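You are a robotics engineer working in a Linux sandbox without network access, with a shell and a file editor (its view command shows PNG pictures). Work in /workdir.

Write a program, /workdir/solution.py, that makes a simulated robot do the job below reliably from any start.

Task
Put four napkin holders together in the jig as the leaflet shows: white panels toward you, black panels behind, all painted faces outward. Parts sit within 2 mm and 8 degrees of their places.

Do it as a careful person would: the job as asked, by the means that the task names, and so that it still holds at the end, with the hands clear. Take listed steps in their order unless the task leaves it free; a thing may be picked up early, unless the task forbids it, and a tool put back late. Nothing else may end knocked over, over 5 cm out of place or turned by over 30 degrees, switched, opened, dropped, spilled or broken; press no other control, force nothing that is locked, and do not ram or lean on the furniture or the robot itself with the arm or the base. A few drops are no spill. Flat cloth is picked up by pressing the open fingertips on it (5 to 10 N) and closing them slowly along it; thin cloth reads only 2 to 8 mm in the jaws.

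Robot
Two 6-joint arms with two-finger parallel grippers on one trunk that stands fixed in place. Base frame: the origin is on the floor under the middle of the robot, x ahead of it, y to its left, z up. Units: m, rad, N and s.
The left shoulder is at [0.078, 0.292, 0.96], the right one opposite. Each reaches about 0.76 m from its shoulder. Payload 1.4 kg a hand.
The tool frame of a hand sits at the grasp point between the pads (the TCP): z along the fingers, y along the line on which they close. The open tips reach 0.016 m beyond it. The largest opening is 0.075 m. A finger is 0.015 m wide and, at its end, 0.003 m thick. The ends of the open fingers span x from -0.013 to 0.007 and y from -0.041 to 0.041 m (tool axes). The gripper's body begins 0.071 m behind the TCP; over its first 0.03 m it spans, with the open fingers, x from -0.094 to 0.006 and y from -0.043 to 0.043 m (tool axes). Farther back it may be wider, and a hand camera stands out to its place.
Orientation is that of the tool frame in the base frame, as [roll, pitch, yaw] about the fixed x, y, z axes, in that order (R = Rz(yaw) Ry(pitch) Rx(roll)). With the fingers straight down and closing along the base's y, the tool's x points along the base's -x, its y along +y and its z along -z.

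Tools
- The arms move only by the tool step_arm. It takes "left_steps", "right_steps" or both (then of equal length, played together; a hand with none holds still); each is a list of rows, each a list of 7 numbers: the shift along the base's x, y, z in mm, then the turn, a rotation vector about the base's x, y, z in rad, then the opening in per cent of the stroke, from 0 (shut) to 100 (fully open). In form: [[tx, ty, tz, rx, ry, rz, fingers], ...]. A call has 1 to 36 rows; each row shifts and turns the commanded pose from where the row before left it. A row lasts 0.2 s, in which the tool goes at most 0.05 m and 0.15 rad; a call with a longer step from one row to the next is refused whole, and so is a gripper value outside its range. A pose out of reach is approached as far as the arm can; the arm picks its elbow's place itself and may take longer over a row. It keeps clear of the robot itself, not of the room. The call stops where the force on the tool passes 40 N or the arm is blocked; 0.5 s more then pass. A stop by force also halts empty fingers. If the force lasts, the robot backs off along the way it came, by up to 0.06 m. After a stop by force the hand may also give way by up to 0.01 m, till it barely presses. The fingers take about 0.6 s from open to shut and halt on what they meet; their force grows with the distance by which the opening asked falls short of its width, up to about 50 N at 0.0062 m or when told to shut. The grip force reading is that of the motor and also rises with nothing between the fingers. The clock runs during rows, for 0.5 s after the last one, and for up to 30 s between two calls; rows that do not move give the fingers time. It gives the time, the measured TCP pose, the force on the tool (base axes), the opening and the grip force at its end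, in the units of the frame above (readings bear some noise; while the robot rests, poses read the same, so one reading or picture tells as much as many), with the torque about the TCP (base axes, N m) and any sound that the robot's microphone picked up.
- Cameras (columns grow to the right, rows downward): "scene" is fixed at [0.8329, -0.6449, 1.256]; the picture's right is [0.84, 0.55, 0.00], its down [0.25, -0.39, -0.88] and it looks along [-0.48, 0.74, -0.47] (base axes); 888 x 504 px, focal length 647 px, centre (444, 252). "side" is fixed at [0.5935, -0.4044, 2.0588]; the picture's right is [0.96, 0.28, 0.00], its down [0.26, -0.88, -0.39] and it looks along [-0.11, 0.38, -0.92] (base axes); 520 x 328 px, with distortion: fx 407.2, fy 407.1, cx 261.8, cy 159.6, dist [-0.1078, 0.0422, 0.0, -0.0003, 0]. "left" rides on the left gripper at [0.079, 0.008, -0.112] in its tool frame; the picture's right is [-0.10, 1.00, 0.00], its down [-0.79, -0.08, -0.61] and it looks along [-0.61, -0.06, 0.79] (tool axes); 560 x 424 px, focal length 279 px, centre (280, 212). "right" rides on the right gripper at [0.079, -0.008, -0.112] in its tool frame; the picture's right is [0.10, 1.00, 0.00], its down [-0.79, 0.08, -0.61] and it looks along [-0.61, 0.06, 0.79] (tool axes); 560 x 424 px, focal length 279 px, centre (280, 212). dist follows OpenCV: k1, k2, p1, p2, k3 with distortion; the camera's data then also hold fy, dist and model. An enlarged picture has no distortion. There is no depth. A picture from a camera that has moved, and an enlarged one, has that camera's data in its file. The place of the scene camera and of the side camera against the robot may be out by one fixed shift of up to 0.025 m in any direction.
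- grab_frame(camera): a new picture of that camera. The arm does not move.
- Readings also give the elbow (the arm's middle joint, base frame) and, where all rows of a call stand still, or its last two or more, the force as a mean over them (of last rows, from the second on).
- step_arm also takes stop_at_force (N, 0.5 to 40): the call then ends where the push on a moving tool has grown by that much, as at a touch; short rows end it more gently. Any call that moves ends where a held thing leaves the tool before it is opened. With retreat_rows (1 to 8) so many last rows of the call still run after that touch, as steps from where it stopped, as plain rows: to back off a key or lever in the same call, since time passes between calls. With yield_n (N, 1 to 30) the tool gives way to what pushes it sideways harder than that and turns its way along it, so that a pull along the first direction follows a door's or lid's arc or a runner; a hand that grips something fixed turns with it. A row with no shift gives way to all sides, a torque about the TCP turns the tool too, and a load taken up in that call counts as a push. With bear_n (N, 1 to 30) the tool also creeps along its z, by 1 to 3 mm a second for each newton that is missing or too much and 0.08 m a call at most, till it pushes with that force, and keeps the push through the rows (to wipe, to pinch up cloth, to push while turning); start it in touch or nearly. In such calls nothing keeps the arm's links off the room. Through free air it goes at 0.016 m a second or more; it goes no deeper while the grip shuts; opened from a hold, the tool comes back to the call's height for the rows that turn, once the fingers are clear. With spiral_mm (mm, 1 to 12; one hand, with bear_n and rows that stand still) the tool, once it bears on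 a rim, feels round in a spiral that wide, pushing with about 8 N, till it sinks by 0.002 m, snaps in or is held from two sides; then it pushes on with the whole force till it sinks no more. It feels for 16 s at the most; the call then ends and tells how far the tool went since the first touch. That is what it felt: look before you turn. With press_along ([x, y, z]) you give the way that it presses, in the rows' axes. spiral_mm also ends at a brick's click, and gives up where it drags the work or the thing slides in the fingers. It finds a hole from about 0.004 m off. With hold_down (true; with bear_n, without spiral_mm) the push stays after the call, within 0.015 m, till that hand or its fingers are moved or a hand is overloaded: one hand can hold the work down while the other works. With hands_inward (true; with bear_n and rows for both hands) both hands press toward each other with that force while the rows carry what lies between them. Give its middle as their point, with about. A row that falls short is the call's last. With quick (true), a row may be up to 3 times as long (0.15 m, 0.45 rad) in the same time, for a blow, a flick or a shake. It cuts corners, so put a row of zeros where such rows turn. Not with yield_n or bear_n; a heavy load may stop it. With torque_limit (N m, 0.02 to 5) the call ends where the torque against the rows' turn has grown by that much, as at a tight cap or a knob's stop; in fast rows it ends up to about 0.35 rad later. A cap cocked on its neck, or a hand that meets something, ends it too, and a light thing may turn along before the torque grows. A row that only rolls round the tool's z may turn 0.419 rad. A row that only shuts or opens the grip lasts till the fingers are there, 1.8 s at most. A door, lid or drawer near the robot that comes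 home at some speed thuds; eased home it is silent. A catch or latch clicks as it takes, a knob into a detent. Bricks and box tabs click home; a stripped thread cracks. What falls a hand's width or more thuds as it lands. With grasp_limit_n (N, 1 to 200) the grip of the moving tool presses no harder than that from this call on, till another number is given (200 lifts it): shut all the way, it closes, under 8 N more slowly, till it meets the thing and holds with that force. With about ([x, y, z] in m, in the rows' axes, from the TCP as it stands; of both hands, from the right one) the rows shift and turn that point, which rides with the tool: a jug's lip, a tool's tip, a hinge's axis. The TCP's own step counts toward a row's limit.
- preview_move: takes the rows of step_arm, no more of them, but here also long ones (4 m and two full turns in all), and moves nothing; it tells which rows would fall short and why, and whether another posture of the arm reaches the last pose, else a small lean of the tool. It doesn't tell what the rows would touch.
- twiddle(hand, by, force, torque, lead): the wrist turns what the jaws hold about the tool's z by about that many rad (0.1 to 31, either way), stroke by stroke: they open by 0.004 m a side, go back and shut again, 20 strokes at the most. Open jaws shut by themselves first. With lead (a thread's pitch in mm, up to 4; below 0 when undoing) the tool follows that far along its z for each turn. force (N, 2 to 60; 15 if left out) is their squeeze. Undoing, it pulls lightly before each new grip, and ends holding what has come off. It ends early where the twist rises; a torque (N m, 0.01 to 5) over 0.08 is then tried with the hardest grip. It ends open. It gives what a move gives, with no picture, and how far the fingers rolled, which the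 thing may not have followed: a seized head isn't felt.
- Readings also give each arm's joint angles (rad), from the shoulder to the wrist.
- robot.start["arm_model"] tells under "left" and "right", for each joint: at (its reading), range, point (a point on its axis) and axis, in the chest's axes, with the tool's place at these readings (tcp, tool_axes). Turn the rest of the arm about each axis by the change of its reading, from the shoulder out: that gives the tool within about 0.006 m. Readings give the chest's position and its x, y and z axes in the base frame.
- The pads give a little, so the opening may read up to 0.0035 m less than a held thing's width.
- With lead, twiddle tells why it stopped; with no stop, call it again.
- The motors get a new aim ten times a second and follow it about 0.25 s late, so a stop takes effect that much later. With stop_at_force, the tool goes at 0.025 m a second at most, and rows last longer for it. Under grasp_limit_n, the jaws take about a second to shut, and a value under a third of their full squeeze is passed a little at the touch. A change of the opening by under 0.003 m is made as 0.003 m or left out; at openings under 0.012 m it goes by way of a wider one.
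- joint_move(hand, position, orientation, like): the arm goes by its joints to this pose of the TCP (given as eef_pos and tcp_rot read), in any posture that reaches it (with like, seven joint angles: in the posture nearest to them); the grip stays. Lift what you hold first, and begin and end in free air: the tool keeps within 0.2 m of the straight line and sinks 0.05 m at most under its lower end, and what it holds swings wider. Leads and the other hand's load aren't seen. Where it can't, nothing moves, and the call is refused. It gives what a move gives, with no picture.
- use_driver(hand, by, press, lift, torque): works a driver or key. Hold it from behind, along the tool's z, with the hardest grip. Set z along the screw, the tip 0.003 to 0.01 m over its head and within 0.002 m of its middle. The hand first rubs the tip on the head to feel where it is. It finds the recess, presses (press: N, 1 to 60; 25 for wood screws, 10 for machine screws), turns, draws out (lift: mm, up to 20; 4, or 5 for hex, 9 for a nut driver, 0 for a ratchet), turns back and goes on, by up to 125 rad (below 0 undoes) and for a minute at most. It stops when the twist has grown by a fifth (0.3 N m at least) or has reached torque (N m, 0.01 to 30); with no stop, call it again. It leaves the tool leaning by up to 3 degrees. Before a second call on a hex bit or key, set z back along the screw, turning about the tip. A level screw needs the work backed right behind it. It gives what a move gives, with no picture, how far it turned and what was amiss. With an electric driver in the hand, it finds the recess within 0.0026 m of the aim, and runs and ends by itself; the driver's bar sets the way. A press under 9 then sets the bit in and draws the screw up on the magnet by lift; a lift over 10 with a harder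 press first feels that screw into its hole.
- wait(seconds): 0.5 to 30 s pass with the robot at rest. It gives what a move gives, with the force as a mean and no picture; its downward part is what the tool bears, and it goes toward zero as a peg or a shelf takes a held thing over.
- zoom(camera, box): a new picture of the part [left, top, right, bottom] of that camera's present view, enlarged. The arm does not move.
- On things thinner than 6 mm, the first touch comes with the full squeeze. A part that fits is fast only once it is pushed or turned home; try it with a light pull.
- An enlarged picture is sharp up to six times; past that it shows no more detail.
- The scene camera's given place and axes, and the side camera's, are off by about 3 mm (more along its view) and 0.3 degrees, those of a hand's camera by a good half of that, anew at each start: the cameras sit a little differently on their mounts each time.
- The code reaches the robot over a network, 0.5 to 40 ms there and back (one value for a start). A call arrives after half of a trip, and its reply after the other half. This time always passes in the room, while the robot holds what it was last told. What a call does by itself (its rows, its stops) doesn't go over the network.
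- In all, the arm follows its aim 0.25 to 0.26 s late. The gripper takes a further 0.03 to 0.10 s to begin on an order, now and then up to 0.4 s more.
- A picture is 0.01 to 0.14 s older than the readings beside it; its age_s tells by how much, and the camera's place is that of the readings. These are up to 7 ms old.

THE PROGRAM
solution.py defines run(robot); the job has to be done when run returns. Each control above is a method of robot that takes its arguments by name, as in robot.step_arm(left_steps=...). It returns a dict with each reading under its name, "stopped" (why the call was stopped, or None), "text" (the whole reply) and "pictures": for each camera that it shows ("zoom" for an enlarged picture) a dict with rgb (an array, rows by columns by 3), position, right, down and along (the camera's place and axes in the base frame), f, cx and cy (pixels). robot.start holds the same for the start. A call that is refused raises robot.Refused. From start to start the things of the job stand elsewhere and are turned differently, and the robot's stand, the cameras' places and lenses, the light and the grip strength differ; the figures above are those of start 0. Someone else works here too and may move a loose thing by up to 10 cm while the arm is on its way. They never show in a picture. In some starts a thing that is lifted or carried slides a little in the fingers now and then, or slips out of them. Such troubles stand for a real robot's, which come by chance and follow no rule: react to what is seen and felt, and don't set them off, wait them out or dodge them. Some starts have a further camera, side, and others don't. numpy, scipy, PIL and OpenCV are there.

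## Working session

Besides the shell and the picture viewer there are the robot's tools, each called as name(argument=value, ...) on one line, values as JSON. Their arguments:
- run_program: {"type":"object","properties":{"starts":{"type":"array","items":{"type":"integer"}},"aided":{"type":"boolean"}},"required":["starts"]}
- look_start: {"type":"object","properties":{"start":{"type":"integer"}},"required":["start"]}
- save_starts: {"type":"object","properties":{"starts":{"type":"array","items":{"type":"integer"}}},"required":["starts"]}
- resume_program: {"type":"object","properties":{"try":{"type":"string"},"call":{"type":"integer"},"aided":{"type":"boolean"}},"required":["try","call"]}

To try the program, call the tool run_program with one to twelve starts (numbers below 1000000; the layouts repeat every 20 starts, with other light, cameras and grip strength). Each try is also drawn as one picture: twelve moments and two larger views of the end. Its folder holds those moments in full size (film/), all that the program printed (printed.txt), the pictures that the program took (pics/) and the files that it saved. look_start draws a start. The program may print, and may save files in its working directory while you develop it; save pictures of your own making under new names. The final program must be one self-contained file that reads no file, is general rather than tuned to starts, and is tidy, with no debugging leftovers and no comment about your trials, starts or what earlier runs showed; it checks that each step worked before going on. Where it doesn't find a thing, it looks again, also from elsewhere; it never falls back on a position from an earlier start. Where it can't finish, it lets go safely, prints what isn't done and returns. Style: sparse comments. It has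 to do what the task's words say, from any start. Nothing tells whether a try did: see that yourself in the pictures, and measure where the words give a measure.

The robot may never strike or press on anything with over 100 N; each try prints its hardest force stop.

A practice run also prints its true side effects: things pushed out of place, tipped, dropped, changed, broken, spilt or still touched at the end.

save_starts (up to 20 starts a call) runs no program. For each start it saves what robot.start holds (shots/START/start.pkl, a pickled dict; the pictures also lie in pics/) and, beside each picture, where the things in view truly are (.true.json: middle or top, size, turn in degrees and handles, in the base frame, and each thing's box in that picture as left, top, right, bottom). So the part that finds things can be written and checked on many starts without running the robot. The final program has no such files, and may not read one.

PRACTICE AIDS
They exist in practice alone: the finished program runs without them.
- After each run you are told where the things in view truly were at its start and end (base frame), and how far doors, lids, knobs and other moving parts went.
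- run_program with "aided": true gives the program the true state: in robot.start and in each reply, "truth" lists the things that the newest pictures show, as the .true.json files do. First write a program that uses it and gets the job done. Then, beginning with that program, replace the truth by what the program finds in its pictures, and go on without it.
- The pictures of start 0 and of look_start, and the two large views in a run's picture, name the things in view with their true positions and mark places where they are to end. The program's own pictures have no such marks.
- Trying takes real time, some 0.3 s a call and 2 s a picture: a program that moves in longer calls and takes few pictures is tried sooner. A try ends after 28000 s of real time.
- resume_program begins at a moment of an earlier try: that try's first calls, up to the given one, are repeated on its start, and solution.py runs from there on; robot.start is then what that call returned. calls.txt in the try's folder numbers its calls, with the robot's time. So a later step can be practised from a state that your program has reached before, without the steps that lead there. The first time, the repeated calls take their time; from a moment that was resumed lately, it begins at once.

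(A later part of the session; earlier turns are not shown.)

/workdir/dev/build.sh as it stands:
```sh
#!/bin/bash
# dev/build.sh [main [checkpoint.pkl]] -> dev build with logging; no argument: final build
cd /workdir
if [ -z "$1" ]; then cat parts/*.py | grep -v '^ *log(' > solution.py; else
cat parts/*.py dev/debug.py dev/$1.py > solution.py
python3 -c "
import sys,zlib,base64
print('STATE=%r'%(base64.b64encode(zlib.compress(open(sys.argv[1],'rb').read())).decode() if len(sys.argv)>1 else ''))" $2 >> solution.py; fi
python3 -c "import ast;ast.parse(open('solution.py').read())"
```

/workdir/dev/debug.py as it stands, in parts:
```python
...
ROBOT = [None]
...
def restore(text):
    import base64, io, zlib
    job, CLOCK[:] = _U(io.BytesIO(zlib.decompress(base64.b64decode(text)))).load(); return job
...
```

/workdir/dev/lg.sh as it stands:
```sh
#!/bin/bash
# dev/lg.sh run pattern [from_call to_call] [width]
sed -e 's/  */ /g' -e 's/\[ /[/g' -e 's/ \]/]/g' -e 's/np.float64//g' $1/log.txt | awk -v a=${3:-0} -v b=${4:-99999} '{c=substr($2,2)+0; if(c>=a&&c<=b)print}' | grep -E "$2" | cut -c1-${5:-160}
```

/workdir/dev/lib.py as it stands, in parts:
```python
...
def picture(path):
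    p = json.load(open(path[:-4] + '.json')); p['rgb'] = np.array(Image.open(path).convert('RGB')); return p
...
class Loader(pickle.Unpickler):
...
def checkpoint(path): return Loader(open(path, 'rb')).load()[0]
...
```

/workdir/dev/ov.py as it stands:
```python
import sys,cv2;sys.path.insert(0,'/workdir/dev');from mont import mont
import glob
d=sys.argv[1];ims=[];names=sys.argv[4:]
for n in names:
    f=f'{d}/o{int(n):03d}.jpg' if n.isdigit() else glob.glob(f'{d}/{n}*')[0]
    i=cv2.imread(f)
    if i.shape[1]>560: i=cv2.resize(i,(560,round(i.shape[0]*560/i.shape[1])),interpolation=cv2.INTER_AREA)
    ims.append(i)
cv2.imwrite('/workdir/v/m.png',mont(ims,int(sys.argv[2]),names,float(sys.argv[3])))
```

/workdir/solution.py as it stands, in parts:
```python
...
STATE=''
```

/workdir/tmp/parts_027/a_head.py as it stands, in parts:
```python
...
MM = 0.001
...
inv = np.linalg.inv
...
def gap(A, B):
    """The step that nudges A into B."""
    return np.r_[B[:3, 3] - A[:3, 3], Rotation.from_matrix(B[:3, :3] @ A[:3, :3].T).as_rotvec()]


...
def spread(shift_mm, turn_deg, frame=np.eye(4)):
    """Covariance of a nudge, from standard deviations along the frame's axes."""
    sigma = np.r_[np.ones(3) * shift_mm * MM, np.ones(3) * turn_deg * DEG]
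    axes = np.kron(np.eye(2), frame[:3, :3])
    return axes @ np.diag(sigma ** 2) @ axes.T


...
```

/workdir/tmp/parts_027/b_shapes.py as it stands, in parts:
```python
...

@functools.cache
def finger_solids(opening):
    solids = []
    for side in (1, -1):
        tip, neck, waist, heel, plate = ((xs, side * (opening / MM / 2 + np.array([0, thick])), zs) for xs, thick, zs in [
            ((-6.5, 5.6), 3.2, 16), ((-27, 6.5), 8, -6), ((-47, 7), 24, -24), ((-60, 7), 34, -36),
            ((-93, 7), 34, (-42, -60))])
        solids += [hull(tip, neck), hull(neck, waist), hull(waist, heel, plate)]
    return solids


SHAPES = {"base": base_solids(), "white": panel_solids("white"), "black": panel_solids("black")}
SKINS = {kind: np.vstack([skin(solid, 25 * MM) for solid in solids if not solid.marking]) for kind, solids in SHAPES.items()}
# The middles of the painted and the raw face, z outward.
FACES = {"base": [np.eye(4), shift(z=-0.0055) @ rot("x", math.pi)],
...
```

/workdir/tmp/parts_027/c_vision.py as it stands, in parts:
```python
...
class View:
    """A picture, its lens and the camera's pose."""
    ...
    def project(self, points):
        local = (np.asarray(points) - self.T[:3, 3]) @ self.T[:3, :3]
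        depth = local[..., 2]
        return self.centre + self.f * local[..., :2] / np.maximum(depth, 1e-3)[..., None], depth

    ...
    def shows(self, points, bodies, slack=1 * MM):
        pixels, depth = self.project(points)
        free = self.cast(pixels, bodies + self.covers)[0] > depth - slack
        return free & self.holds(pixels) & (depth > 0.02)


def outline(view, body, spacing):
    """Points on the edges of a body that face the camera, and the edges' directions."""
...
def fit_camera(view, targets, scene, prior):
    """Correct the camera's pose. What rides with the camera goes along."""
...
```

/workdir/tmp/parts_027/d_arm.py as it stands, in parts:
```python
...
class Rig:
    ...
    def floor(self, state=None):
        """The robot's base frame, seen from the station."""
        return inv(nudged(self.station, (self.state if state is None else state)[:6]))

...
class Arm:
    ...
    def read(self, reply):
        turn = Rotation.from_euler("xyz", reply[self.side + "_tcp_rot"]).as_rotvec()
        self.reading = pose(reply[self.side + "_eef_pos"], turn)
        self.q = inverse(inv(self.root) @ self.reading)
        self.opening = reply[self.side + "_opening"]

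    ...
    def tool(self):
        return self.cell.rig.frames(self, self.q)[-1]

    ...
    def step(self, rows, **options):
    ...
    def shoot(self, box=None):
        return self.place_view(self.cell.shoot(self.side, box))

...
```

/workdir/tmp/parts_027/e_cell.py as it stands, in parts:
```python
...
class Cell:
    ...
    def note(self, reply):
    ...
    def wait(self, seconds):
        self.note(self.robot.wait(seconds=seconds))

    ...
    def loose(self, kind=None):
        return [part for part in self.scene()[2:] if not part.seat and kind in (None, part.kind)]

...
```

```bash
cd /workdir && dev/lg.sh runs/027_start102 "cmd|STOP|SETBACK|HOLD|HAND|PICK|CHOOSE|DRAG|fit" 165 280 200 | grep -v CHECK | cut -d' ' -f2- | head -90; cat > /tmp/t.py <<'EOF'
exec(open('dev/lib.py').read())
for k in ('0167','0172','0176','0206','0210','0214','0218','0242','0246','0252','0273','0277'):
    job=checkpoint(f'runs/027_start102/k{k}.pkl'); cell=job.cell
    for arm in cell.arms[1:]: print(k,arm.side,arm.q, (arm.tool[:3,3]*1e3).round())
EOF
python3 /tmp/t.py
```

```text
296.6 c165 r 8 cmd [55.8 -9.8 4.8 -0.2 -5.6 -9.2] got [56.2 -8.7 5.4 -0.6 -6.4 -8.6] F [3. 3. 1.] open 0.0 
297.6 c166 r 2 cmd [-0. -1.1 -2.1 -0.2 0.5 -0.2] got [0.6 -1.8 -2.1 -0.3 0.3 -0.2] F [2. 4. 0.] open 0.0 
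297.6 c167 fit base ['r167'] 0.97 74 moved [1.92 3.53 -5.06 0.7 19. 2.18] at [439.75 -100.25 14.94 15.54 14.43 91.27] o136
297.6 c167 fit base ['r167'] 1.00 84 moved [-0.06 -0.21 0.6 0.19 0.49 0.08] at [439.69 -100.46 15.53 16.07 14.67 91.33] o137
297.6 c167 fit base ['r167'] 1.00 84 moved [-0.23 -0.19 0.01 0.01 -0.01 0.05] at [439.5 -100.12 14.04 16.06 14.67 91.38] o138
297.6 c167 CHOOSE base [439.5 -100.12 14.04 16.06 14.67 91.38] [(-35.3)] ('right', array([-39.41, 3.47, 3.66, -8.84, 133.14, -21.09]), array([24.73]))
297.6 c167 PICK right base 
300.0 c168 r 3 cmd [0. 0. 0. 0. 0. 0.] got [-0.7 -0.8 -2.3 -0.3 0.1 -0.1] F [2. 2. 0.] open 69.8 
307.1 c169 r 33 cmd [28.9 15.3 -93.3 54.8 53.7 -34.1] got [24.3 17.4 -86.1 50.8 51.1 -45.6] F [-5. -3. 0.] open 69.8 
308.2 c170 r 2 cmd [-0.5 -0.4 -3. -0.1 0.5 0.2] got [-0.7 -0.5 -2.2 0.2 0.5 0.2] F [-6. -3. 1.] open 69.8 
308.2 c172 fit base ['r172z'] 0.86 235 moved [-0.56 11.61 -3.54 0.01 0.91 1.75] at [438.94 -88.51 10.5 16.64 15.67 93.02] o140
308.2 c172 fit base ['r172z'] 0.41 128 moved [1.59 2.12 -0. 0.01 0. 0.01] at [441.01 -97.95 14.5 16.65 15.67 93.03] o141
308.2 c172 CHOOSE base [438.94 -88.51 10.5 16.64 15.67 93.02] [(40.1)] None
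308.2 c172 DRAG base
314.3 c173 r 3 cmd [0. 0. 0. 0. 0. 0.] got [-1.7 -1.2 -2.2 -0.3 0.5 0.] F [-1. -1. 0.] open 0.0 
318.2 c174 r 17 cmd [24. 19.2 6. -11.4 -29.1 4.4] got [31.1 15.1 -2.4 -11.7 -29.6 6.7] F [4. 3. -1.] open 0.0 
318.2 c176 fit base ['r176z'] 0.82 212 moved [-4.74 -5.4 2.69 -0.25 -0.54 -1.18] at [434.2 -93.91 13.19 16.12 15.25 91.87] o143
318.2 c176 fit base ['r176z'] 0.56 145 moved [-0.28 0.75 -0.02 -0.01 -0. 0.01] at [434.44 -95.18 14.42 16.11 15.26 91.88] o144
318.2 c176 CHOOSE base [434.2 -93.91 13.19 16.12 15.25 91.87] [(-35.2)] ('right', array([-53.41, 3.47, 3.66, -8.84, 133.14, -21.09]), array([24.75]))
318.2 c176 PICK right base 
320.2 c177 r 3 cmd [0. 0. 0. 0. 0. 0.] got [1.1 0.9 2.6 0.3 -0.3 -0.] F [0. 1. -0.] open 70.1 
321.6 c178 r 4 cmd [40.3 -42. 20.3 -0.3 -2.9 -2.] got [39.2 -40.6 17.8 -0. -2.8 -1.8] F [-1. 0. -0.] open 70.1 
324.9 c179 r 14 cmd [-62. 13.6 -22.2 11.7 30.7 -1.9] got [-61.3 11.9 -12.5 11.6 30. -4.8] F [-5. -1. 0.] open 70.1 
325.9 c180 r 2 cmd [-1.3 0.7 -1.9 0. 0.3 -0.2] got [-1.7 -0.6 -3. -0.1 0.7 -0.4] F [7. 4. -1.] open 70.1 
325.9 c182 fit base ['r182z'] 0.82 199 moved [3.42 1.78 0.05 0.03 0.26 0.7] at [437.62 -92.13 13.24 16.29 15.55 92.54] o146
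325.9 c182 fit base ['r182z'] 0.59 165 moved [0.14 0.45 -0.08 -0.08 0.11 0.41] at [437.92 -94.61 14.16 16.27 15.77 92.91] o147
327.2 c183 r 2 cmd [8.9 1.6 -25.8 0.1 -0.4 0.1] got [11.6 4.2 -22.2 0.7 -1.5 -0.2] F [-6. -4. 2.] open 70.1 
327.2 c184 fit base ['r184z'] 0.05 10 moved [2.37 1.29 4.68 -2.32 -3.06 -1.] at [439.99 -90.84 17.92 12.12 14.88 91.42] o148
327.2 c184 fit base ['r184z'] 0.41 40 moved [2.99 -0.02 9.52 -10.81 -3.29 4.04] at [440.61 -92.15 22.76 4.84 22.39 94.59] o149
327.2 c184 SETBACK a base part is no longer where it was
328.5 c185 STOP stopped in row 3 (right hand): the force on the tool passed its limit at 40 N (the readings are from after the stop); the commanded pose is now the me
328.5 c185 r 37 cmd [-4.6 -16.1 95.9 -2.3 99.8 -128.8] got [-13.3 -7.1 -15.7 -2. 4.7 -1.1] F [-5. -2. -2.] open 70.1 
339.9 c187 r 52 cmd [-279.3 -288.5 266.5 -32.7 18. -62.4] got [-272.9 -281. 285.7 -36.3 15.2 -60.8] F [1. 1. -0.] open 70.1 
340.9 c188 r 2 cmd [-4.2 -3.5 -7.2 0.5 1.2 -0.8] got [-5.2 -4.3 -6.6 0.2 1.2 -1.1] F [-1. -0. 0.] open 70.1 
357.1 c191 l 73 cmd [644. -209.1 -150.4 76.7 -4.7 -137.5] got [640.2 -198.3 -158. 82.4 11.8 -134.1] F [-6. 1. -0.] open 58.6 
358.0 c192 l 2 cmd [0.4 -1.4 -1.8 0.1 -0.1 0.] got [-1. -2.3 -4.9 0.2 0. -0.1] F [6. -2. -1.] open 58.6 
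374.3 c195 l 72 cmd [-643.7 210.3 153.1 -76.4 4.8 137.9] got [-636.7 200.6 171.2 -81.2 -12.5 135.3] F [1. 1. 2.] open 58.6 
375.2 c196 l 2 cmd [-1.2 -1.2 -1.9 -0.2 -0.3 0.2] got [-2. -2.4 -2.2 -0.4 -0.1 0.5] F [1. 2. 2.] open 58.6 
387.1 c198 r 54 cmd [213.8 397.7 -120.7 -27.3 -46.2 124.6] got [228.2 387.2 -142.5 -24.6 -36.1 129.6] F [4. 5. 1.] open 70.1 
388.0 c199 r 2 cmd [-0.3 -0.4 -0.4 -0.1 -0.1 0.3] got [-1.3 -2.3 -2.6 -0.6 0.3 0.4] F [0. 0. 0.] open 70.1 
388.0 c200 fit base ['r200'] 0.00 0 moved [3.45 -4.66 -14.39 3.61 1.82 -2.58] at [438.82 -99.48 -6.39 4.23 -1.6 92.37] o152
388.0 c200 fit base ['r200'] 0.00 0 moved [0. 0. 0. 0. 0. 0.] at [438.82 -99.48 -6.39 4.23 -1.6 92.37] o153
391.2 c201 r 11 cmd [-80.3 -74.1 -14.9 -19. 14.3 -9.2] got [-81. -74.9 -0.2 -19.2 13.2 -9.4] F [0. 0. 0.] open 70.1 
392.1 c202 r 2 cmd [-1.4 -2.5 -3.4 -0.4 0.2 -0.3] got [-2.7 -3.9 -5.1 -0.7 0.4 -0.4] F [2. 3. 1.] open 70.1 
396.5 c204 r 17 cmd [162.8 39.6 15.8 26.8 -14.2 5.5] got [162.4 42.5 1.5 27.8 -13.1 5.6] F [2. 2. -0.] open 70.1 
397.4 c205 r 2 cmd [-0.1 1.5 -0.3 -0. 0.2 0.2] got [1.3 1.8 2.7 0.4 -0.3 0.1] F [-4. -3. -0.] open 70.1 
397.4 c206 fit base ['r206'] 0.94 102 moved [2.5 -1.08 9.41 2.92 -0.4 1.95] at [436.64 -95.07 17.41 1.99 -2.62 91.93] o156
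397.4 c206 fit base ['r206'] 0.91 89 moved [0.21 0. 1. 0.14 -0.8 -0.19] at [436.85 -95.06 18.4 1.45 -3.35 91.75] o157
397.4 c206 fit base ['r206'] 0.91 99 moved [-0.09 0.24 -0.01 0.01 -0.01 0.09] at [437.08 -95.22 19.89 1.45 -3.36 91.84] o158
397.4 c206 CHOOSE base [437.08 -95.22 19.89 1.45 -3.36 91.84] [(-37.6)] ('right', array([-47.41, 0. , 11.01, 0. , 134.5 , 0.]), array([22.4]))
397.4 c206 PICK right base 
403.2 c207 r 23 cmd [-9.7 -62.5 -91.7 33.2 60.4 -35.] got [-14.5 -60.7 -84.2 28.7 58.3 -43.8] F [-6. -3. 1.] open 70.1 
404.2 c208 r 2 cmd [0.9 -2.2 1.8 -0.1 -0.3 -0.3] got [1.2 -2.5 2.4 0. -0. -0.] F [-7. -2. 0.] open 70.1 
404.2 c210 fit base ['r210z'] 0.82 229 moved [0.12 -0.69 -6.27 -3.06 20.78 1.07] at [437.21 -95.91 13.62 15.74 15.26 91.42] o160
404.2 c210 fit base ['r210z'] 0.82 229 moved [0.03 -0.04 0.04 -0.03 0.03 0.] at [437.24 -95.94 13.67 15.75 15.31 91.41] o161
404.2 c210 CHOOSE base [437.24 -95.94 13.67 15.75 15.31 91.41] [(-34.8)] ('right', array([-47.41, 3.47, 3.66, -8.84, 133.14, -21.09]), array([25.15]))
404.2 c210 PICK right base 
406.5 c211 r 7 cmd [-1. -0.7 -14.3 -2.5 2.9 0.4] got [-1.5 -1.4 -14.7 -2.1 2.5 0.2] F [-5. -3. -1.] open 70.1 
407.7 c212 r 3 cmd [-0.1 -0.2 1. -0.4 0.3 0.2] got [0.1 0.4 3.1 -0.6 -0. 0.4] F [-6. -4. 1.] open 70.1 
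407.7 c214 fit base ['r214z'] 0.85 223 moved [3.3 10.92 -1.96 0.34 0.44 1.21] at [440.54 -85.03 11.7 16.24 15.59 92.62] o163
407.7 c214 fit base ['r214z'] 0.60 170 moved [0.84 0.46 -0.14 -0.5 -0.03 0.32] at [441.73 -91.76 14.07 15.8 16.02 92.85] o164
407.7 c214 CHOOSE base [440.54 -85.03 11.7 16.24 15.59 92.62] [(40.1)] None
407.7 c214 DRAG base
411.9 c215 r 3 cmd [0. 0. 0. 0. 0. 0.] got [-2.6 -2.2 -4.3 -0.6 0.9 0.] F [2. 0. -1.] open 0.0 
416.7 c216 r 21 cmd [19. 29. 9.4 -11.5 -31.3 0.2] got [30. 24.6 4.2 -12.2 -32.5 2.9] F [5. 4. -1.] open 0.0 
416.7 c218 fit base ['r218z'] 0.93 281 moved [-4.22 -10.9 2.85 -0.27 -0.48 -1.48] at [436.32 -95.92 14.56 15.78 15.17 91.15] o166
416.7 c218 fit base ['r218z'] 0.84 251 moved [0.1 -0.36 0.21 0.04 -0.06 -0.05] at [436.29 -95.55 14.27 15.77 15.09 91.12] o167
416.7 c218 CHOOSE base [436.29 -95.55 14.27 15.77 15.09 91.12] [(-35.3)] ('right', array([-53.41, 3.47, 3.66, -8.84, 133.14, -21.09]), array([24.66]))
416.7 c218 PICK right base 
418.8 c219 r 3 cmd [0. 0. 0. 0. 0. 0.] got [-0.2 1.1 -0.1 -0.1 -0.1 0.1] F [2. 1. -1.] open 70.1 
421.8 c220 r 12 cmd [27.8 -22.5 8.7 10.9 12.2 -0.2] got [27. -21.4 12.1 11.4 12. -2.2] F [3. 3. 0.] open 70.1 
424.0 c221 r 8 cmd [-50.8 -9.6 -18.1 1.6 19. 1.7] got [-52.4 -9.5 -12.9 2.5 19.1 0.5] F [5. 3. -1.] open 70.1 
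424.9 c222 r 2 cmd [0.1 -0.1 1.4 -0.3 -0.1 0.1] got [-1.2 -0.6 -0.4 -0.2 0.2 -0.] F [4. 3. -0.] open 70.1 
424.9 c224 fit base ['r224z'] 0.81 200 moved [1.53 1.86 -1.13 0.08 0.35 0.68] at [437.83 -93.69 13.14 16.05 15.42 91.76] o169
424.9 c224 fit base ['r224z'] 0.71 176 moved [-0.16 0.98 -0.26 -0.04 0.08 0.21] at [437.77 -94.84 13.63 16.06 15.56 91.96] o170
426.3 c225 r 2 cmd [8.1 -0.2 -26.8 -0.1 -0.2 0.2] got [11.5 3.3 -18.8 0.2 -1.2 0.5] F [-5. -2. 2.] open 70.1 
426.3 c226 fit base ['r226z'] 0.07 14 moved [1.5 1.07 3.96 -10.9 -3.21 -1.25] at [439.27 -93.77 17.59 5.26 21.43 88.84] o171
426.3 c226 fit base ['r226z'] 0.22 38 moved [2.84 6.93 10.17 -13.46 -9.78 5.17] at [440.61 -87.91 23.8 -2.87 19.56 94.92] o172
426.3 c226 SETBACK a base part is no longer where it was
427.8 c227 STOP stopped in row 2 (right hand): the force on the tool passed its limit at 40 N (the readings are from after the stop); the commanded pose is now the me
427.8 c227 r 42 cmd [-19.2 2.1 106.6 -2.3 82.5 -140.3] got [-6.9 -2.7 -6.9 -0.1 2. 0.1] F [-1. -0. -3.] open 70.1 
439.3 c229 r 52 cmd [-285.1 -292.6 252.7 -33.1 20.9 -64.3] got [-281.3 -286.4 273.1 -36.6 17.7 -62.8] F [2. 2. 1.] open 70.1 
440.2 c230 r 2 cmd [-2.9 -1.8 -7. 0.9 1.3 -0.8] got [-3.2 -2.1 -5.7 0.8 1.6 -1.] F [-0. 1. 0.] open 70.1 
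452.9 c232 l 58 cmd [553.2 -125. -88.8 -26.8 -51.9 -21.] got [553.1 -116.7 -95.2 -30.2 -50.5 -10.1] F [0. 2. 1.] open 58.6 
466.1 c235 l 58 cmd [-552. 125.5 88.7 26.8 51.7 20.9] got [-549.4 116.4 95.8 30.2 49.9 10.4] F [1. 1. 1.] open 58.6 
467.0 c236 l 2 cmd [-2. 1.2 0.5 0. 0.3 -0.4] got [-1.9 1.1 0.1 -0.1 0.4 -0.4] F [-1. -0. -1.] open 58.6 
476.7 c238 r 43 cmd [228.3 220.2 -144.5 37.6 29. -98.3] got [233.3 215.5 -156. 20.7 24.7 -103.9] F [-1. -2. -0.] open 70.1 
481.1 c240 r 17 cmd [17.1 152.9 -8. 11. -8.2 13.5] got [21.7 149.8 -14.9 11.4 -8.2 12.6] F [-5. -3. -1.] open 70.1 
482.0 c241 r 2 cmd [-0.6 -0.4 0.8 -0.3 -0.1 0.2] got [0.3 1.1 2.2 0.1 -0.2 0.1] F [1. 0. -1.] open 70.1 
482.0 c242 fit base ['r242'] 1.00 93 moved [-1.69 0.71 4.52 -0.61 20.56 -3.36] at [437.66 -94.6 12.52 16.42 15.97 90.52] o176
0167 right [ 0.06  0.89  0.78  0.99  0.31 -1.84] [ 416. -157.  153.]
0172 right [-0.23  1.29  0.34  0.95 -0.69 -0.87] [ 428. -137.   56.]
0176 right [-0.12  1.15  0.64  0.64 -0.31 -1.15] [ 459. -122.   55.]
0206 right [-0.01  1.06  0.5   0.86 -0.06 -1.93] [454. -82. 155.]
0210 right [-0.24  1.17  0.55  0.79 -0.68 -0.86] [ 439. -142.   75.]
0214 right [-0.24  1.29  0.33  0.97 -0.67 -0.88] [ 431. -142.   58.]
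0218 right [-0.1   1.1   0.74  0.52 -0.21 -1.09] [ 462. -120.   61.]
0242 right [-0.14  1.17  0.4   1.01 -0.38  1.92] [403. -73. 133.]
0246 right [-0.23  1.31  0.31  0.95 -0.67 -0.85] [ 422. -143.   40.]
0252 right [-0.19  1.23  0.61  0.41 -0.47  0.93] [437. -79.  70.]
0273 right [-0.15  1.03  0.51  0.93 -0.27  1.65] [415. -87. 169.]
0277 right [-0.22  1.18  0.51  0.78 -0.63 -0.53] [ 427. -130.   76.]
```

```bash
cd /workdir && python3 dev/ov.py runs/027_start102 3 0.9 146 148 149 169 171 172
```

```text
(no output)
```

View /workdir/v/m.png

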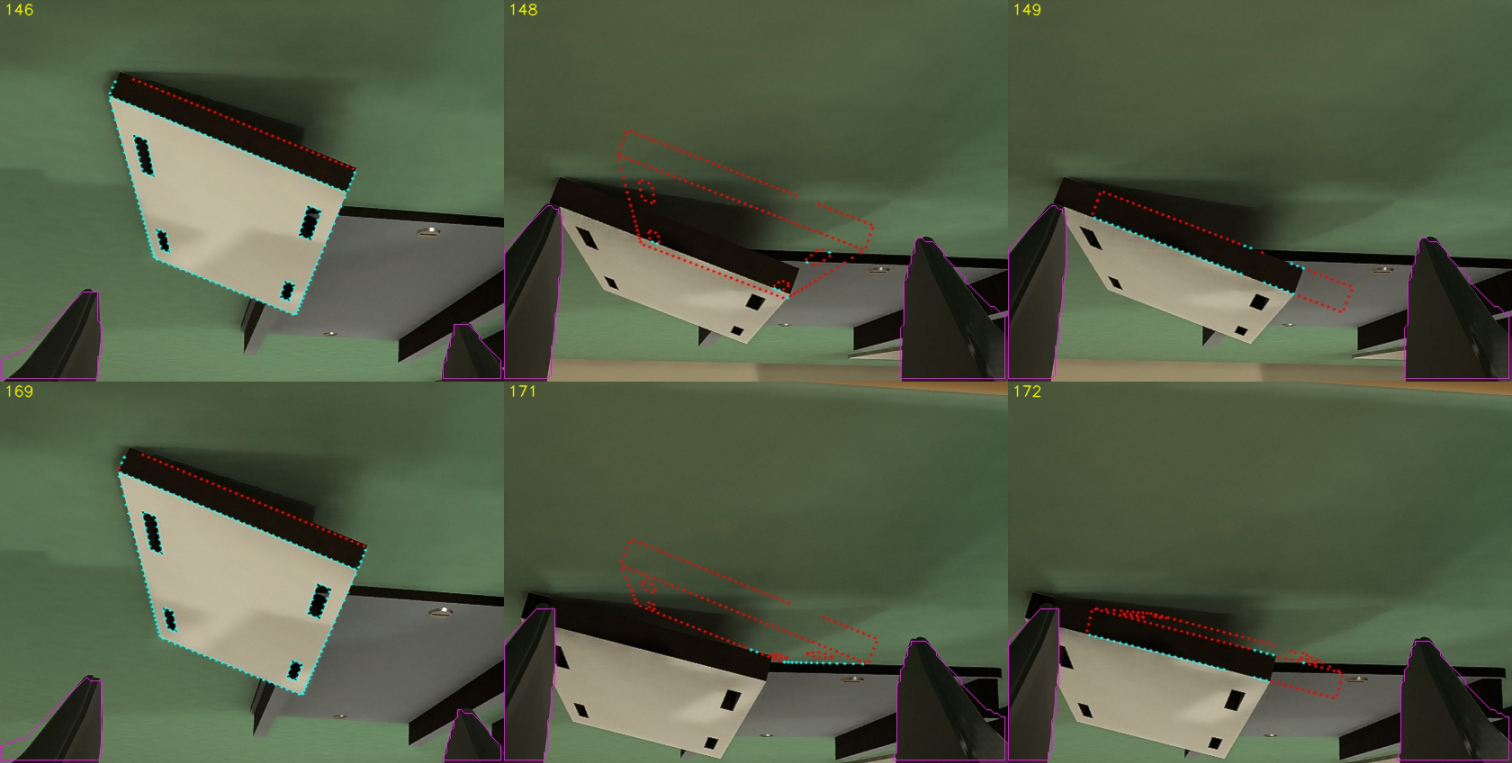

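```bash
cd /workdir && cat >> dev/lib.py <<'EOF'
def load_fit(run, n):
    views, covers, body, T, scene, prior, share, count = Loader(open(f'{run}/f{n:04d}.pkl', 'rb')).load()
    for v, c in zip(views, covers):
        v.covers = c; call = int(''.join(ch for ch in v.name if ch.isdigit()))
        for k in (call + 1, call, call + 2):
            fs = glob.glob(f'{run}/pics/{k:03d}_' + ('zoom' if v.name.endswith('z') else {'l': 'left', 'r': 'right', 's': 'scene'}[v.name[0]]) + '.png')
            if fs and abs(View(picture(fs[0])).stated - v.stated).max() < 1e-4 and abs(picture(fs[0])['f'] - v.f) < .01 and abs(View(picture(fs[0])).centre - v.centre).max() < .01: v.rgb = View(picture(fs[0])).rgb; break
        else: print('no picture', v.name)
    return views, body, T, scene, prior, share, count
def wire(view, bodies, scene):
    im = np.clip(view.rgb[..., ::-1], 0, 255).astype(np.uint8).copy()
    for b, col in zip(bodies, [(0, 255, 255), (0, 0, 255), (255, 255, 0), (255, 0, 255)] * 9):
        p, _ = outline(view, b, 4)
        if len(p):
            for x in view.project(p[view.shows(p, scene, .4 * MM)])[0]: cv2.circle(im, tuple(np.rint(x * 16).astype(int)), 12, col, -1, cv2.LINE_AA, 4)
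    return im
EOF
cat > /tmp/t.py <<'EOF'
exec(open('dev/lib.py').read())
ims=[]
for n in (146,148,169,171):
    views,body,T,scene,prior,sh,c=load_fit('runs/027_start102',n)
    if n in(148,171): body.T=T
    ims.append(wire(views[0],[scene[0],body],scene))
cv2.imwrite('v/m.png',np.vstack([np.hstack(ims[:2]),np.hstack(ims[2:])]))
EOF
python3 /tmp/t.py
```

```text
no picture r182z
no picture r184z
no picture r224z
no picture r226z
```

View /workdir/v/m.png

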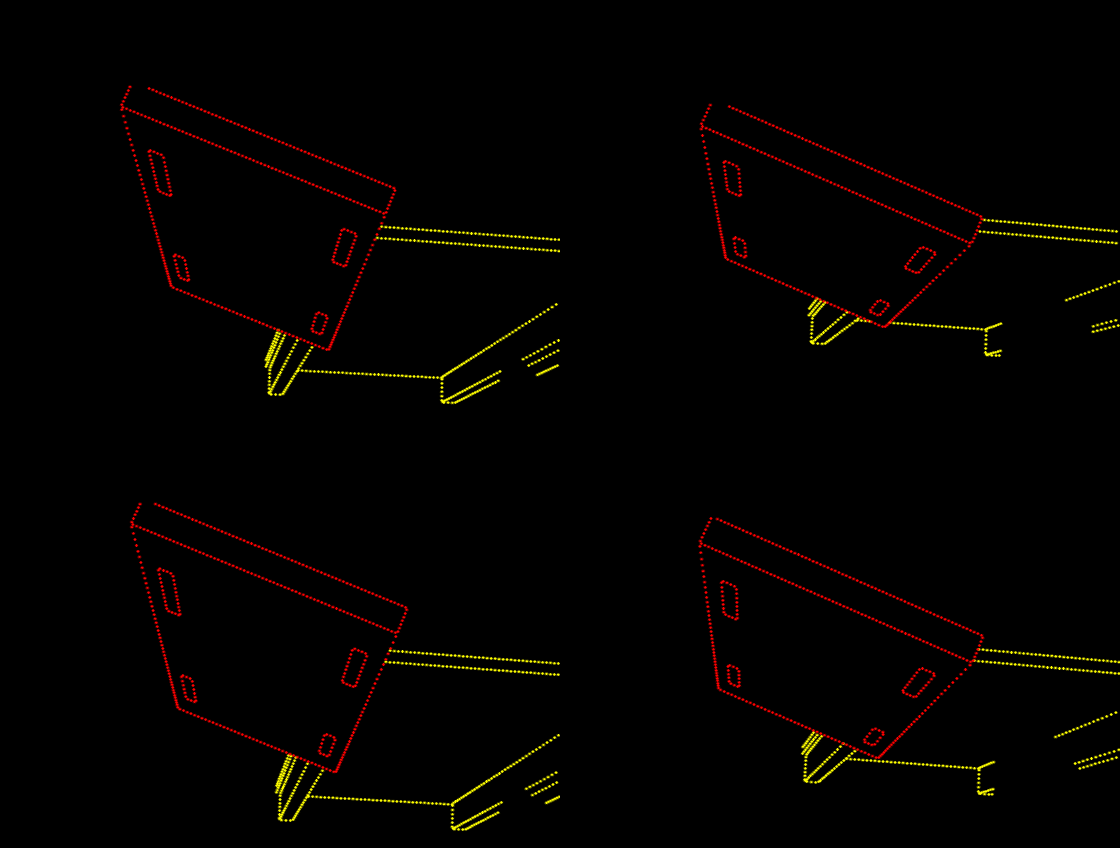

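```bash
cd /workdir && cat > /tmp/t.py <<'EOF'
exec(open('dev/lib.py').read())
job=checkpoint('runs/027_start102/k0176.pkl'); Fl=job.cell.rig.floor()
for a,b in ((146,148),(169,171)):
    va=load_fit('runs/027_start102',a)[0][0]; vb=load_fit('runs/027_start102',b)[0][0]
    print(gap(va.T,vb.T)*U, gap(Fl@va.stated,Fl@vb.stated)*U)
EOF
python3 /tmp/t.py; ls runs/027_start102/pics | awk -F_ '$1>=175 && $1<=190' | tr '\n' ' '; cat runs/027_start102/pics/18[0-9]_zoom.json | head -c 1500
```

```text
no picture r182z
no picture r184z
[ 10.64   3.87 -23.5    0.75  -1.52  -0.21] [ 11.     3.93 -22.89   0.84  -1.42  -0.16]
no picture r224z
no picture r226z
[ 12.24   3.38 -18.94   0.21  -1.22   0.5 ] [ 12.2    4.29 -18.19   0.09  -1.18   0.55]
175_right.json 175_right.png 176_zoom.json 176_zoom.png 179_zoom.json 179_zoom.png 181_zoom.json 181_zoom.png 183_zoom.json 183_zoom.png 185_zoom.json 185_zoom.png {"position": [0.6407, -0.4236, 0.8465], "right": [-0.6877, 0.2967, -0.6625], "down": [-0.361, 0.652, 0.6667], "along": [0.6298, 0.6977, -0.3414], "f": 572.8, "cx": 192.6, "cy": 216.7, "age_s": 0.054}{"position": [0.6394, -0.4269, 0.8443], "right": [-0.6915, 0.2968, -0.6586], "down": [-0.3565, 0.6528, 0.6684], "along": [0.6283, 0.6969, -0.3456], "f": 578.9, "cx": 203.2, "cy": 207.7, "age_s": 0.034}{"position": [0.6397, -0.428, 0.8448], "right": [-0.6946, 0.2992, -0.6542], "down": [-0.3574, 0.6458, 0.6747], "along": [0.6244, 0.7025, -0.3416], "f": 582.8, "cx": 202.9, "cy": 210.0, "age_s": 0.027}
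```

```bash
cd /workdir && python3 - <<'EOF'
s=open('dev/lib.py').read()
i=s.index("def load_fit"); j=s.index("def wire")
s=s[:i]+'''@functools.cache
def pic_index(run):
    fs = sorted(glob.glob(f'{run}/pics/*.json')); fs = [f for f in fs if 'true' not in f]
    js = [json.load(open(f)) for f in fs]
    return fs, np.array([[*j['position'], *j['along'], *j['right'], j['f'] / 1e3, j['cx'] / 1e3, j['cy'] / 1e3] for j in js])
def load_fit(run, n):
    views, covers, body, T, scene, prior, share, count = Loader(open(f'{run}/f{n:04d}.pkl', 'rb')).load()
    fs, keys = pic_index(run)
    for v, c in zip(views, covers):
        v.covers = c; d = abs(keys - np.r_[v.stated[:3, 3], v.stated[:3, 2], v.stated[:3, 0], v.f / 1e3, (v.centre + .5) / 1e3]).max(1)
        if d.min() < 3e-4: v.file = fs[d.argmin()]; v.rgb = View(picture(v.file[:-5] + '.png')).rgb
        else: print('no picture', v.name, d.min())
    return views, body, T, scene, prior, share, count
'''+s[j:]
open('dev/lib.py','w').write(s)
EOF
cat > /tmp/t.py <<'EOF'
exec(open('dev/lib.py').read())
ims=[]
for n in (146,148,169,171):
    views,body,T,scene,prior,sh,c=load_fit('runs/027_start102',n); print(views[0].file, json.load(open(views[0].file))['age_s'])
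    if n in(148,171): body.T=T
    ims.append(wire(views[0],[scene[0],body],scene))
cv2.imwrite('v/m.png',np.vstack([np.hstack(ims[:2]),np.hstack(ims[2:])]))
EOF
python3 /tmp/t.py
```

```text
runs/027_start102/pics/210_zoom.json 0.036
runs/027_start102/pics/212_zoom.json 0.043
runs/027_start102/pics/257_zoom.json 0.051
runs/027_start102/pics/259_zoom.json 0.045
```

View /workdir/v/m.png

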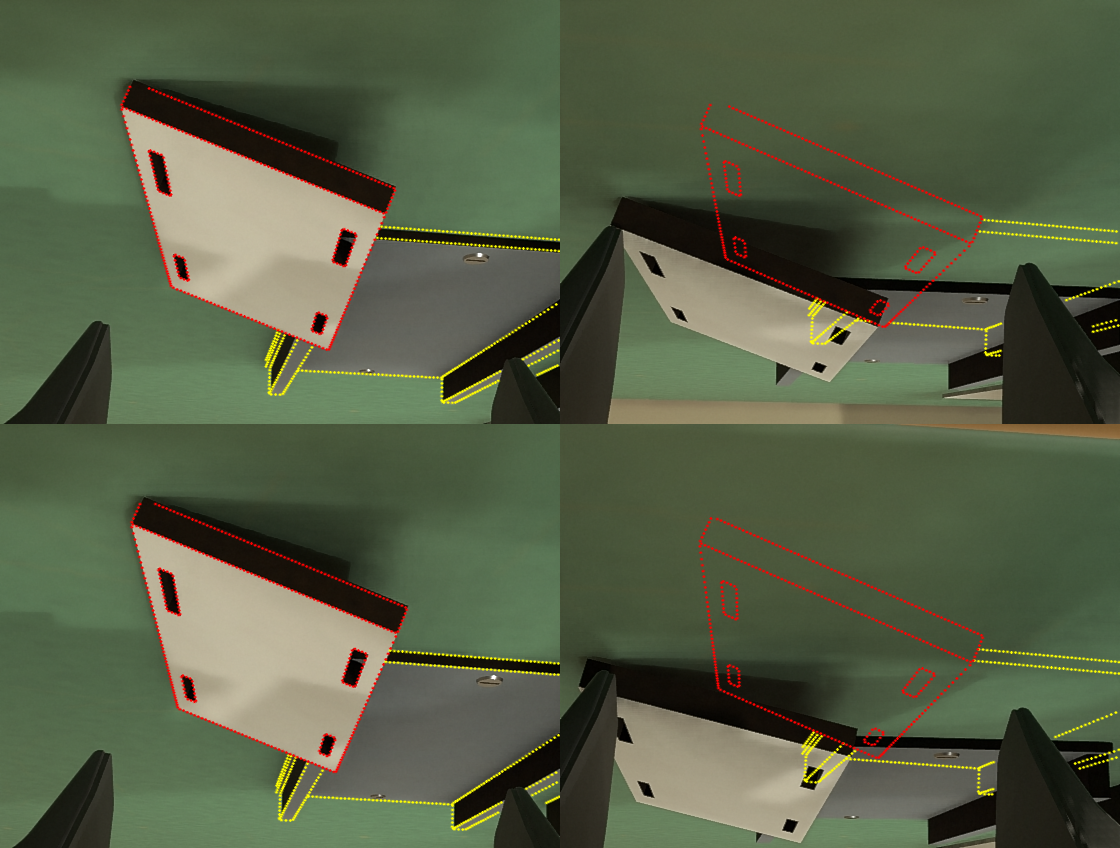

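```bash
cd /workdir && grep -n "" runs/027_start102/calls.txt | sed -n '178,186p'; cat > dev/main_x.py <<'EOF'
def checkpoint(job): pass
def run(robot):
    DUMP["fits"]=True; ROBOT[0]=robot
    job=restore(STATE); cell=job.cell; arm=cell.arms[1]; cell.note(robot.wait(seconds=.5)); part=cell.loose("base")[0]
    def show(t):
        r=cell.reply; v=arm.shoot(); T=v.T
        res=fit_camera(v,[cell.station,part],cell.scene(),spread(8,1.5))
        print(t,np.array(r["right_joint angles"]),"F",r["right_ft_force"],"elb",r["right_elbow"],"tool",(arm.tool[:3,3]*1e3).round(),"cam %.2f"%res.share,gap(T,v.T)*U,r["stopped"])
    show("start")
    R=inv(cell.rig.floor())[:3,:3]
    for k in range(5):
        arm.step([np.r_[R@np.array([8.9,1.6,-25.8])*MM/5,0,0,0]]); show(k)
    cell.wait(2); show("wait")
EOF
dev/build.sh main_x runs/027_start102/k0176.pkl
```

```text
178:178 321.6 s step_arm
179:179 324.9 s step_arm
180:180 325.9 s step_arm
181:181 325.9 s grab_frame
182:182 326.1 s zoom
183:183 327.2 s step_arm
184:184 327.2 s zoom
185:185 328.5 s step_arm
186:186 336.2 s step_arm
```

resume_program(try="027_start102", call=182)

```text
start 102: the program ran to its end; ended at 335 s after 14 calls; force stops 1, the hardest at 40 N; side effects: none; picture: runs/030_start102/film.png
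truly, at the start (base frame, m): white panel middle [0.257, 0.158, 0.783], turned -45.0 degrees; white panel middle [0.291, 0.192, 0.783], turned -45.0 degrees; white panel middle [0.325, 0.226, 0.783], turned -45.0 degrees; white panel middle [0.358, 0.26, 0.783], turned -45.0 degrees; white base middle [0.437, 0.162, 0.759], turned -116.0 degrees; white base middle [0.354, 0.347, 0.743], turned -23.0 degrees; black panel middle [0.582, -0.168, 0.783], turned -45.0 degrees; black panel middle [0.616, -0.134, 0.783], turned -45.0 degrees; black panel middle [0.649, -0.1, 0.783], turned -45.0 degrees; black panel middle [0.683, -0.066, 0.783], turned -45.0 degrees; white base middle [0.559, -0.26, 0.743], turned -125.0 degrees; white base middle [0.719, -0.305, 0.756], turned -87.0 degrees; leaflet middle [0.688, 0.185, 0.873], turned -52.0 degrees
truly, at the end (base frame, m): white panel middle [0.257, 0.158, 0.783], turned -45.0 degrees; white panel middle [0.291, 0.192, 0.783], turned -45.0 degrees; white panel middle [0.325, 0.226, 0.783], turned -45.0 degrees; white panel middle [0.358, 0.26, 0.783], turned -45.0 degrees; white base middle [0.393, 0.058, 0.755], turned 135.0 degrees; white base middle [0.458, 0.124, 0.755], turned -45.0 degrees; black panel middle [0.582, -0.168, 0.783], turned -45.0 degrees; black panel middle [0.616, -0.134, 0.783], turned -45.0 degrees; black panel middle [0.649, -0.1, 0.783], turned -45.0 degrees; black panel middle [0.683, -0.066, 0.783], turned -45.0 degrees; white base middle [0.483, -0.033, 0.755], turned 135.0 degrees; white base middle [0.716, -0.331, 0.75], turned -135.0 degrees
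start [-0.24  1.25  0.    0.65  0.69  0.89 -0.89] F [4.3, -1.0, -0.6] elb [0.3229, -0.3659, 1.043] tool [ 435. -150.   59.] cam 0.95 [-10.05   1.06  -0.49   0.11   0.15  -0.31] None
0 [-0.24  1.27  0.    0.63  0.69  0.89 -0.89] F [-7.8, 1.9, 0.9] elb [0.324, -0.366, 1.038] tool [ 437. -149.   55.] cam 0.95 [-11.26   0.32  -1.78  -0.14   0.54  -0.07] None
1 [-0.25  1.29  0.    0.61  0.69  0.89 -0.89] F [-5.6, 1.4, 0.9] elb [0.325, -0.367, 1.034] tool [ 440. -148.   53.] cam 0.96 [-11.68   0.64   0.43   0.16   0.19   0.05] None
2 [-0.25  1.32  0.    0.57  0.7   0.89 -0.89] F [-0.8, 0.6, -0.4] elb [0.327, -0.3679, 1.026] tool [ 441. -148.   45.] cam 0.95 [-15.1   -0.52  -0.4    0.09   0.28   0.02] None
3 [-0.25  1.35  0.    0.56  0.71  0.89 -0.89] F [5.9, -1.9, -2.1] elb [0.3289, -0.3679, 1.0192] tool [ 436. -152.   31.] cam 0.87 [-16.47   1.92   2.17   0.48  -0.23  -0.18] stopped in row 1 (right hand): the force on the tool passed its limit at 40 N (the readings are from after the stop); the commanded pose is now the measured one
4 [-0.25  1.37  0.    0.57  0.7   0.89 -0.89] F [-37.4, 11.3, -0.4] elb [0.33, -0.3681, 1.0141] tool [ 435. -153.   19.] cam 0.84 [-9.72 -4.49 -1.35 -0.44  0.9   1.28] None
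wait [-0.25  1.37  0.    0.58  0.7   0.89 -0.89] F [4.6, -1.5, -1.1] elb [0.33, -0.3681, 1.0141] tool [ 430. -155.   14.] cam 0.86 [-16.31   0.58   1.38  -0.08   0.37   0.48] None
```

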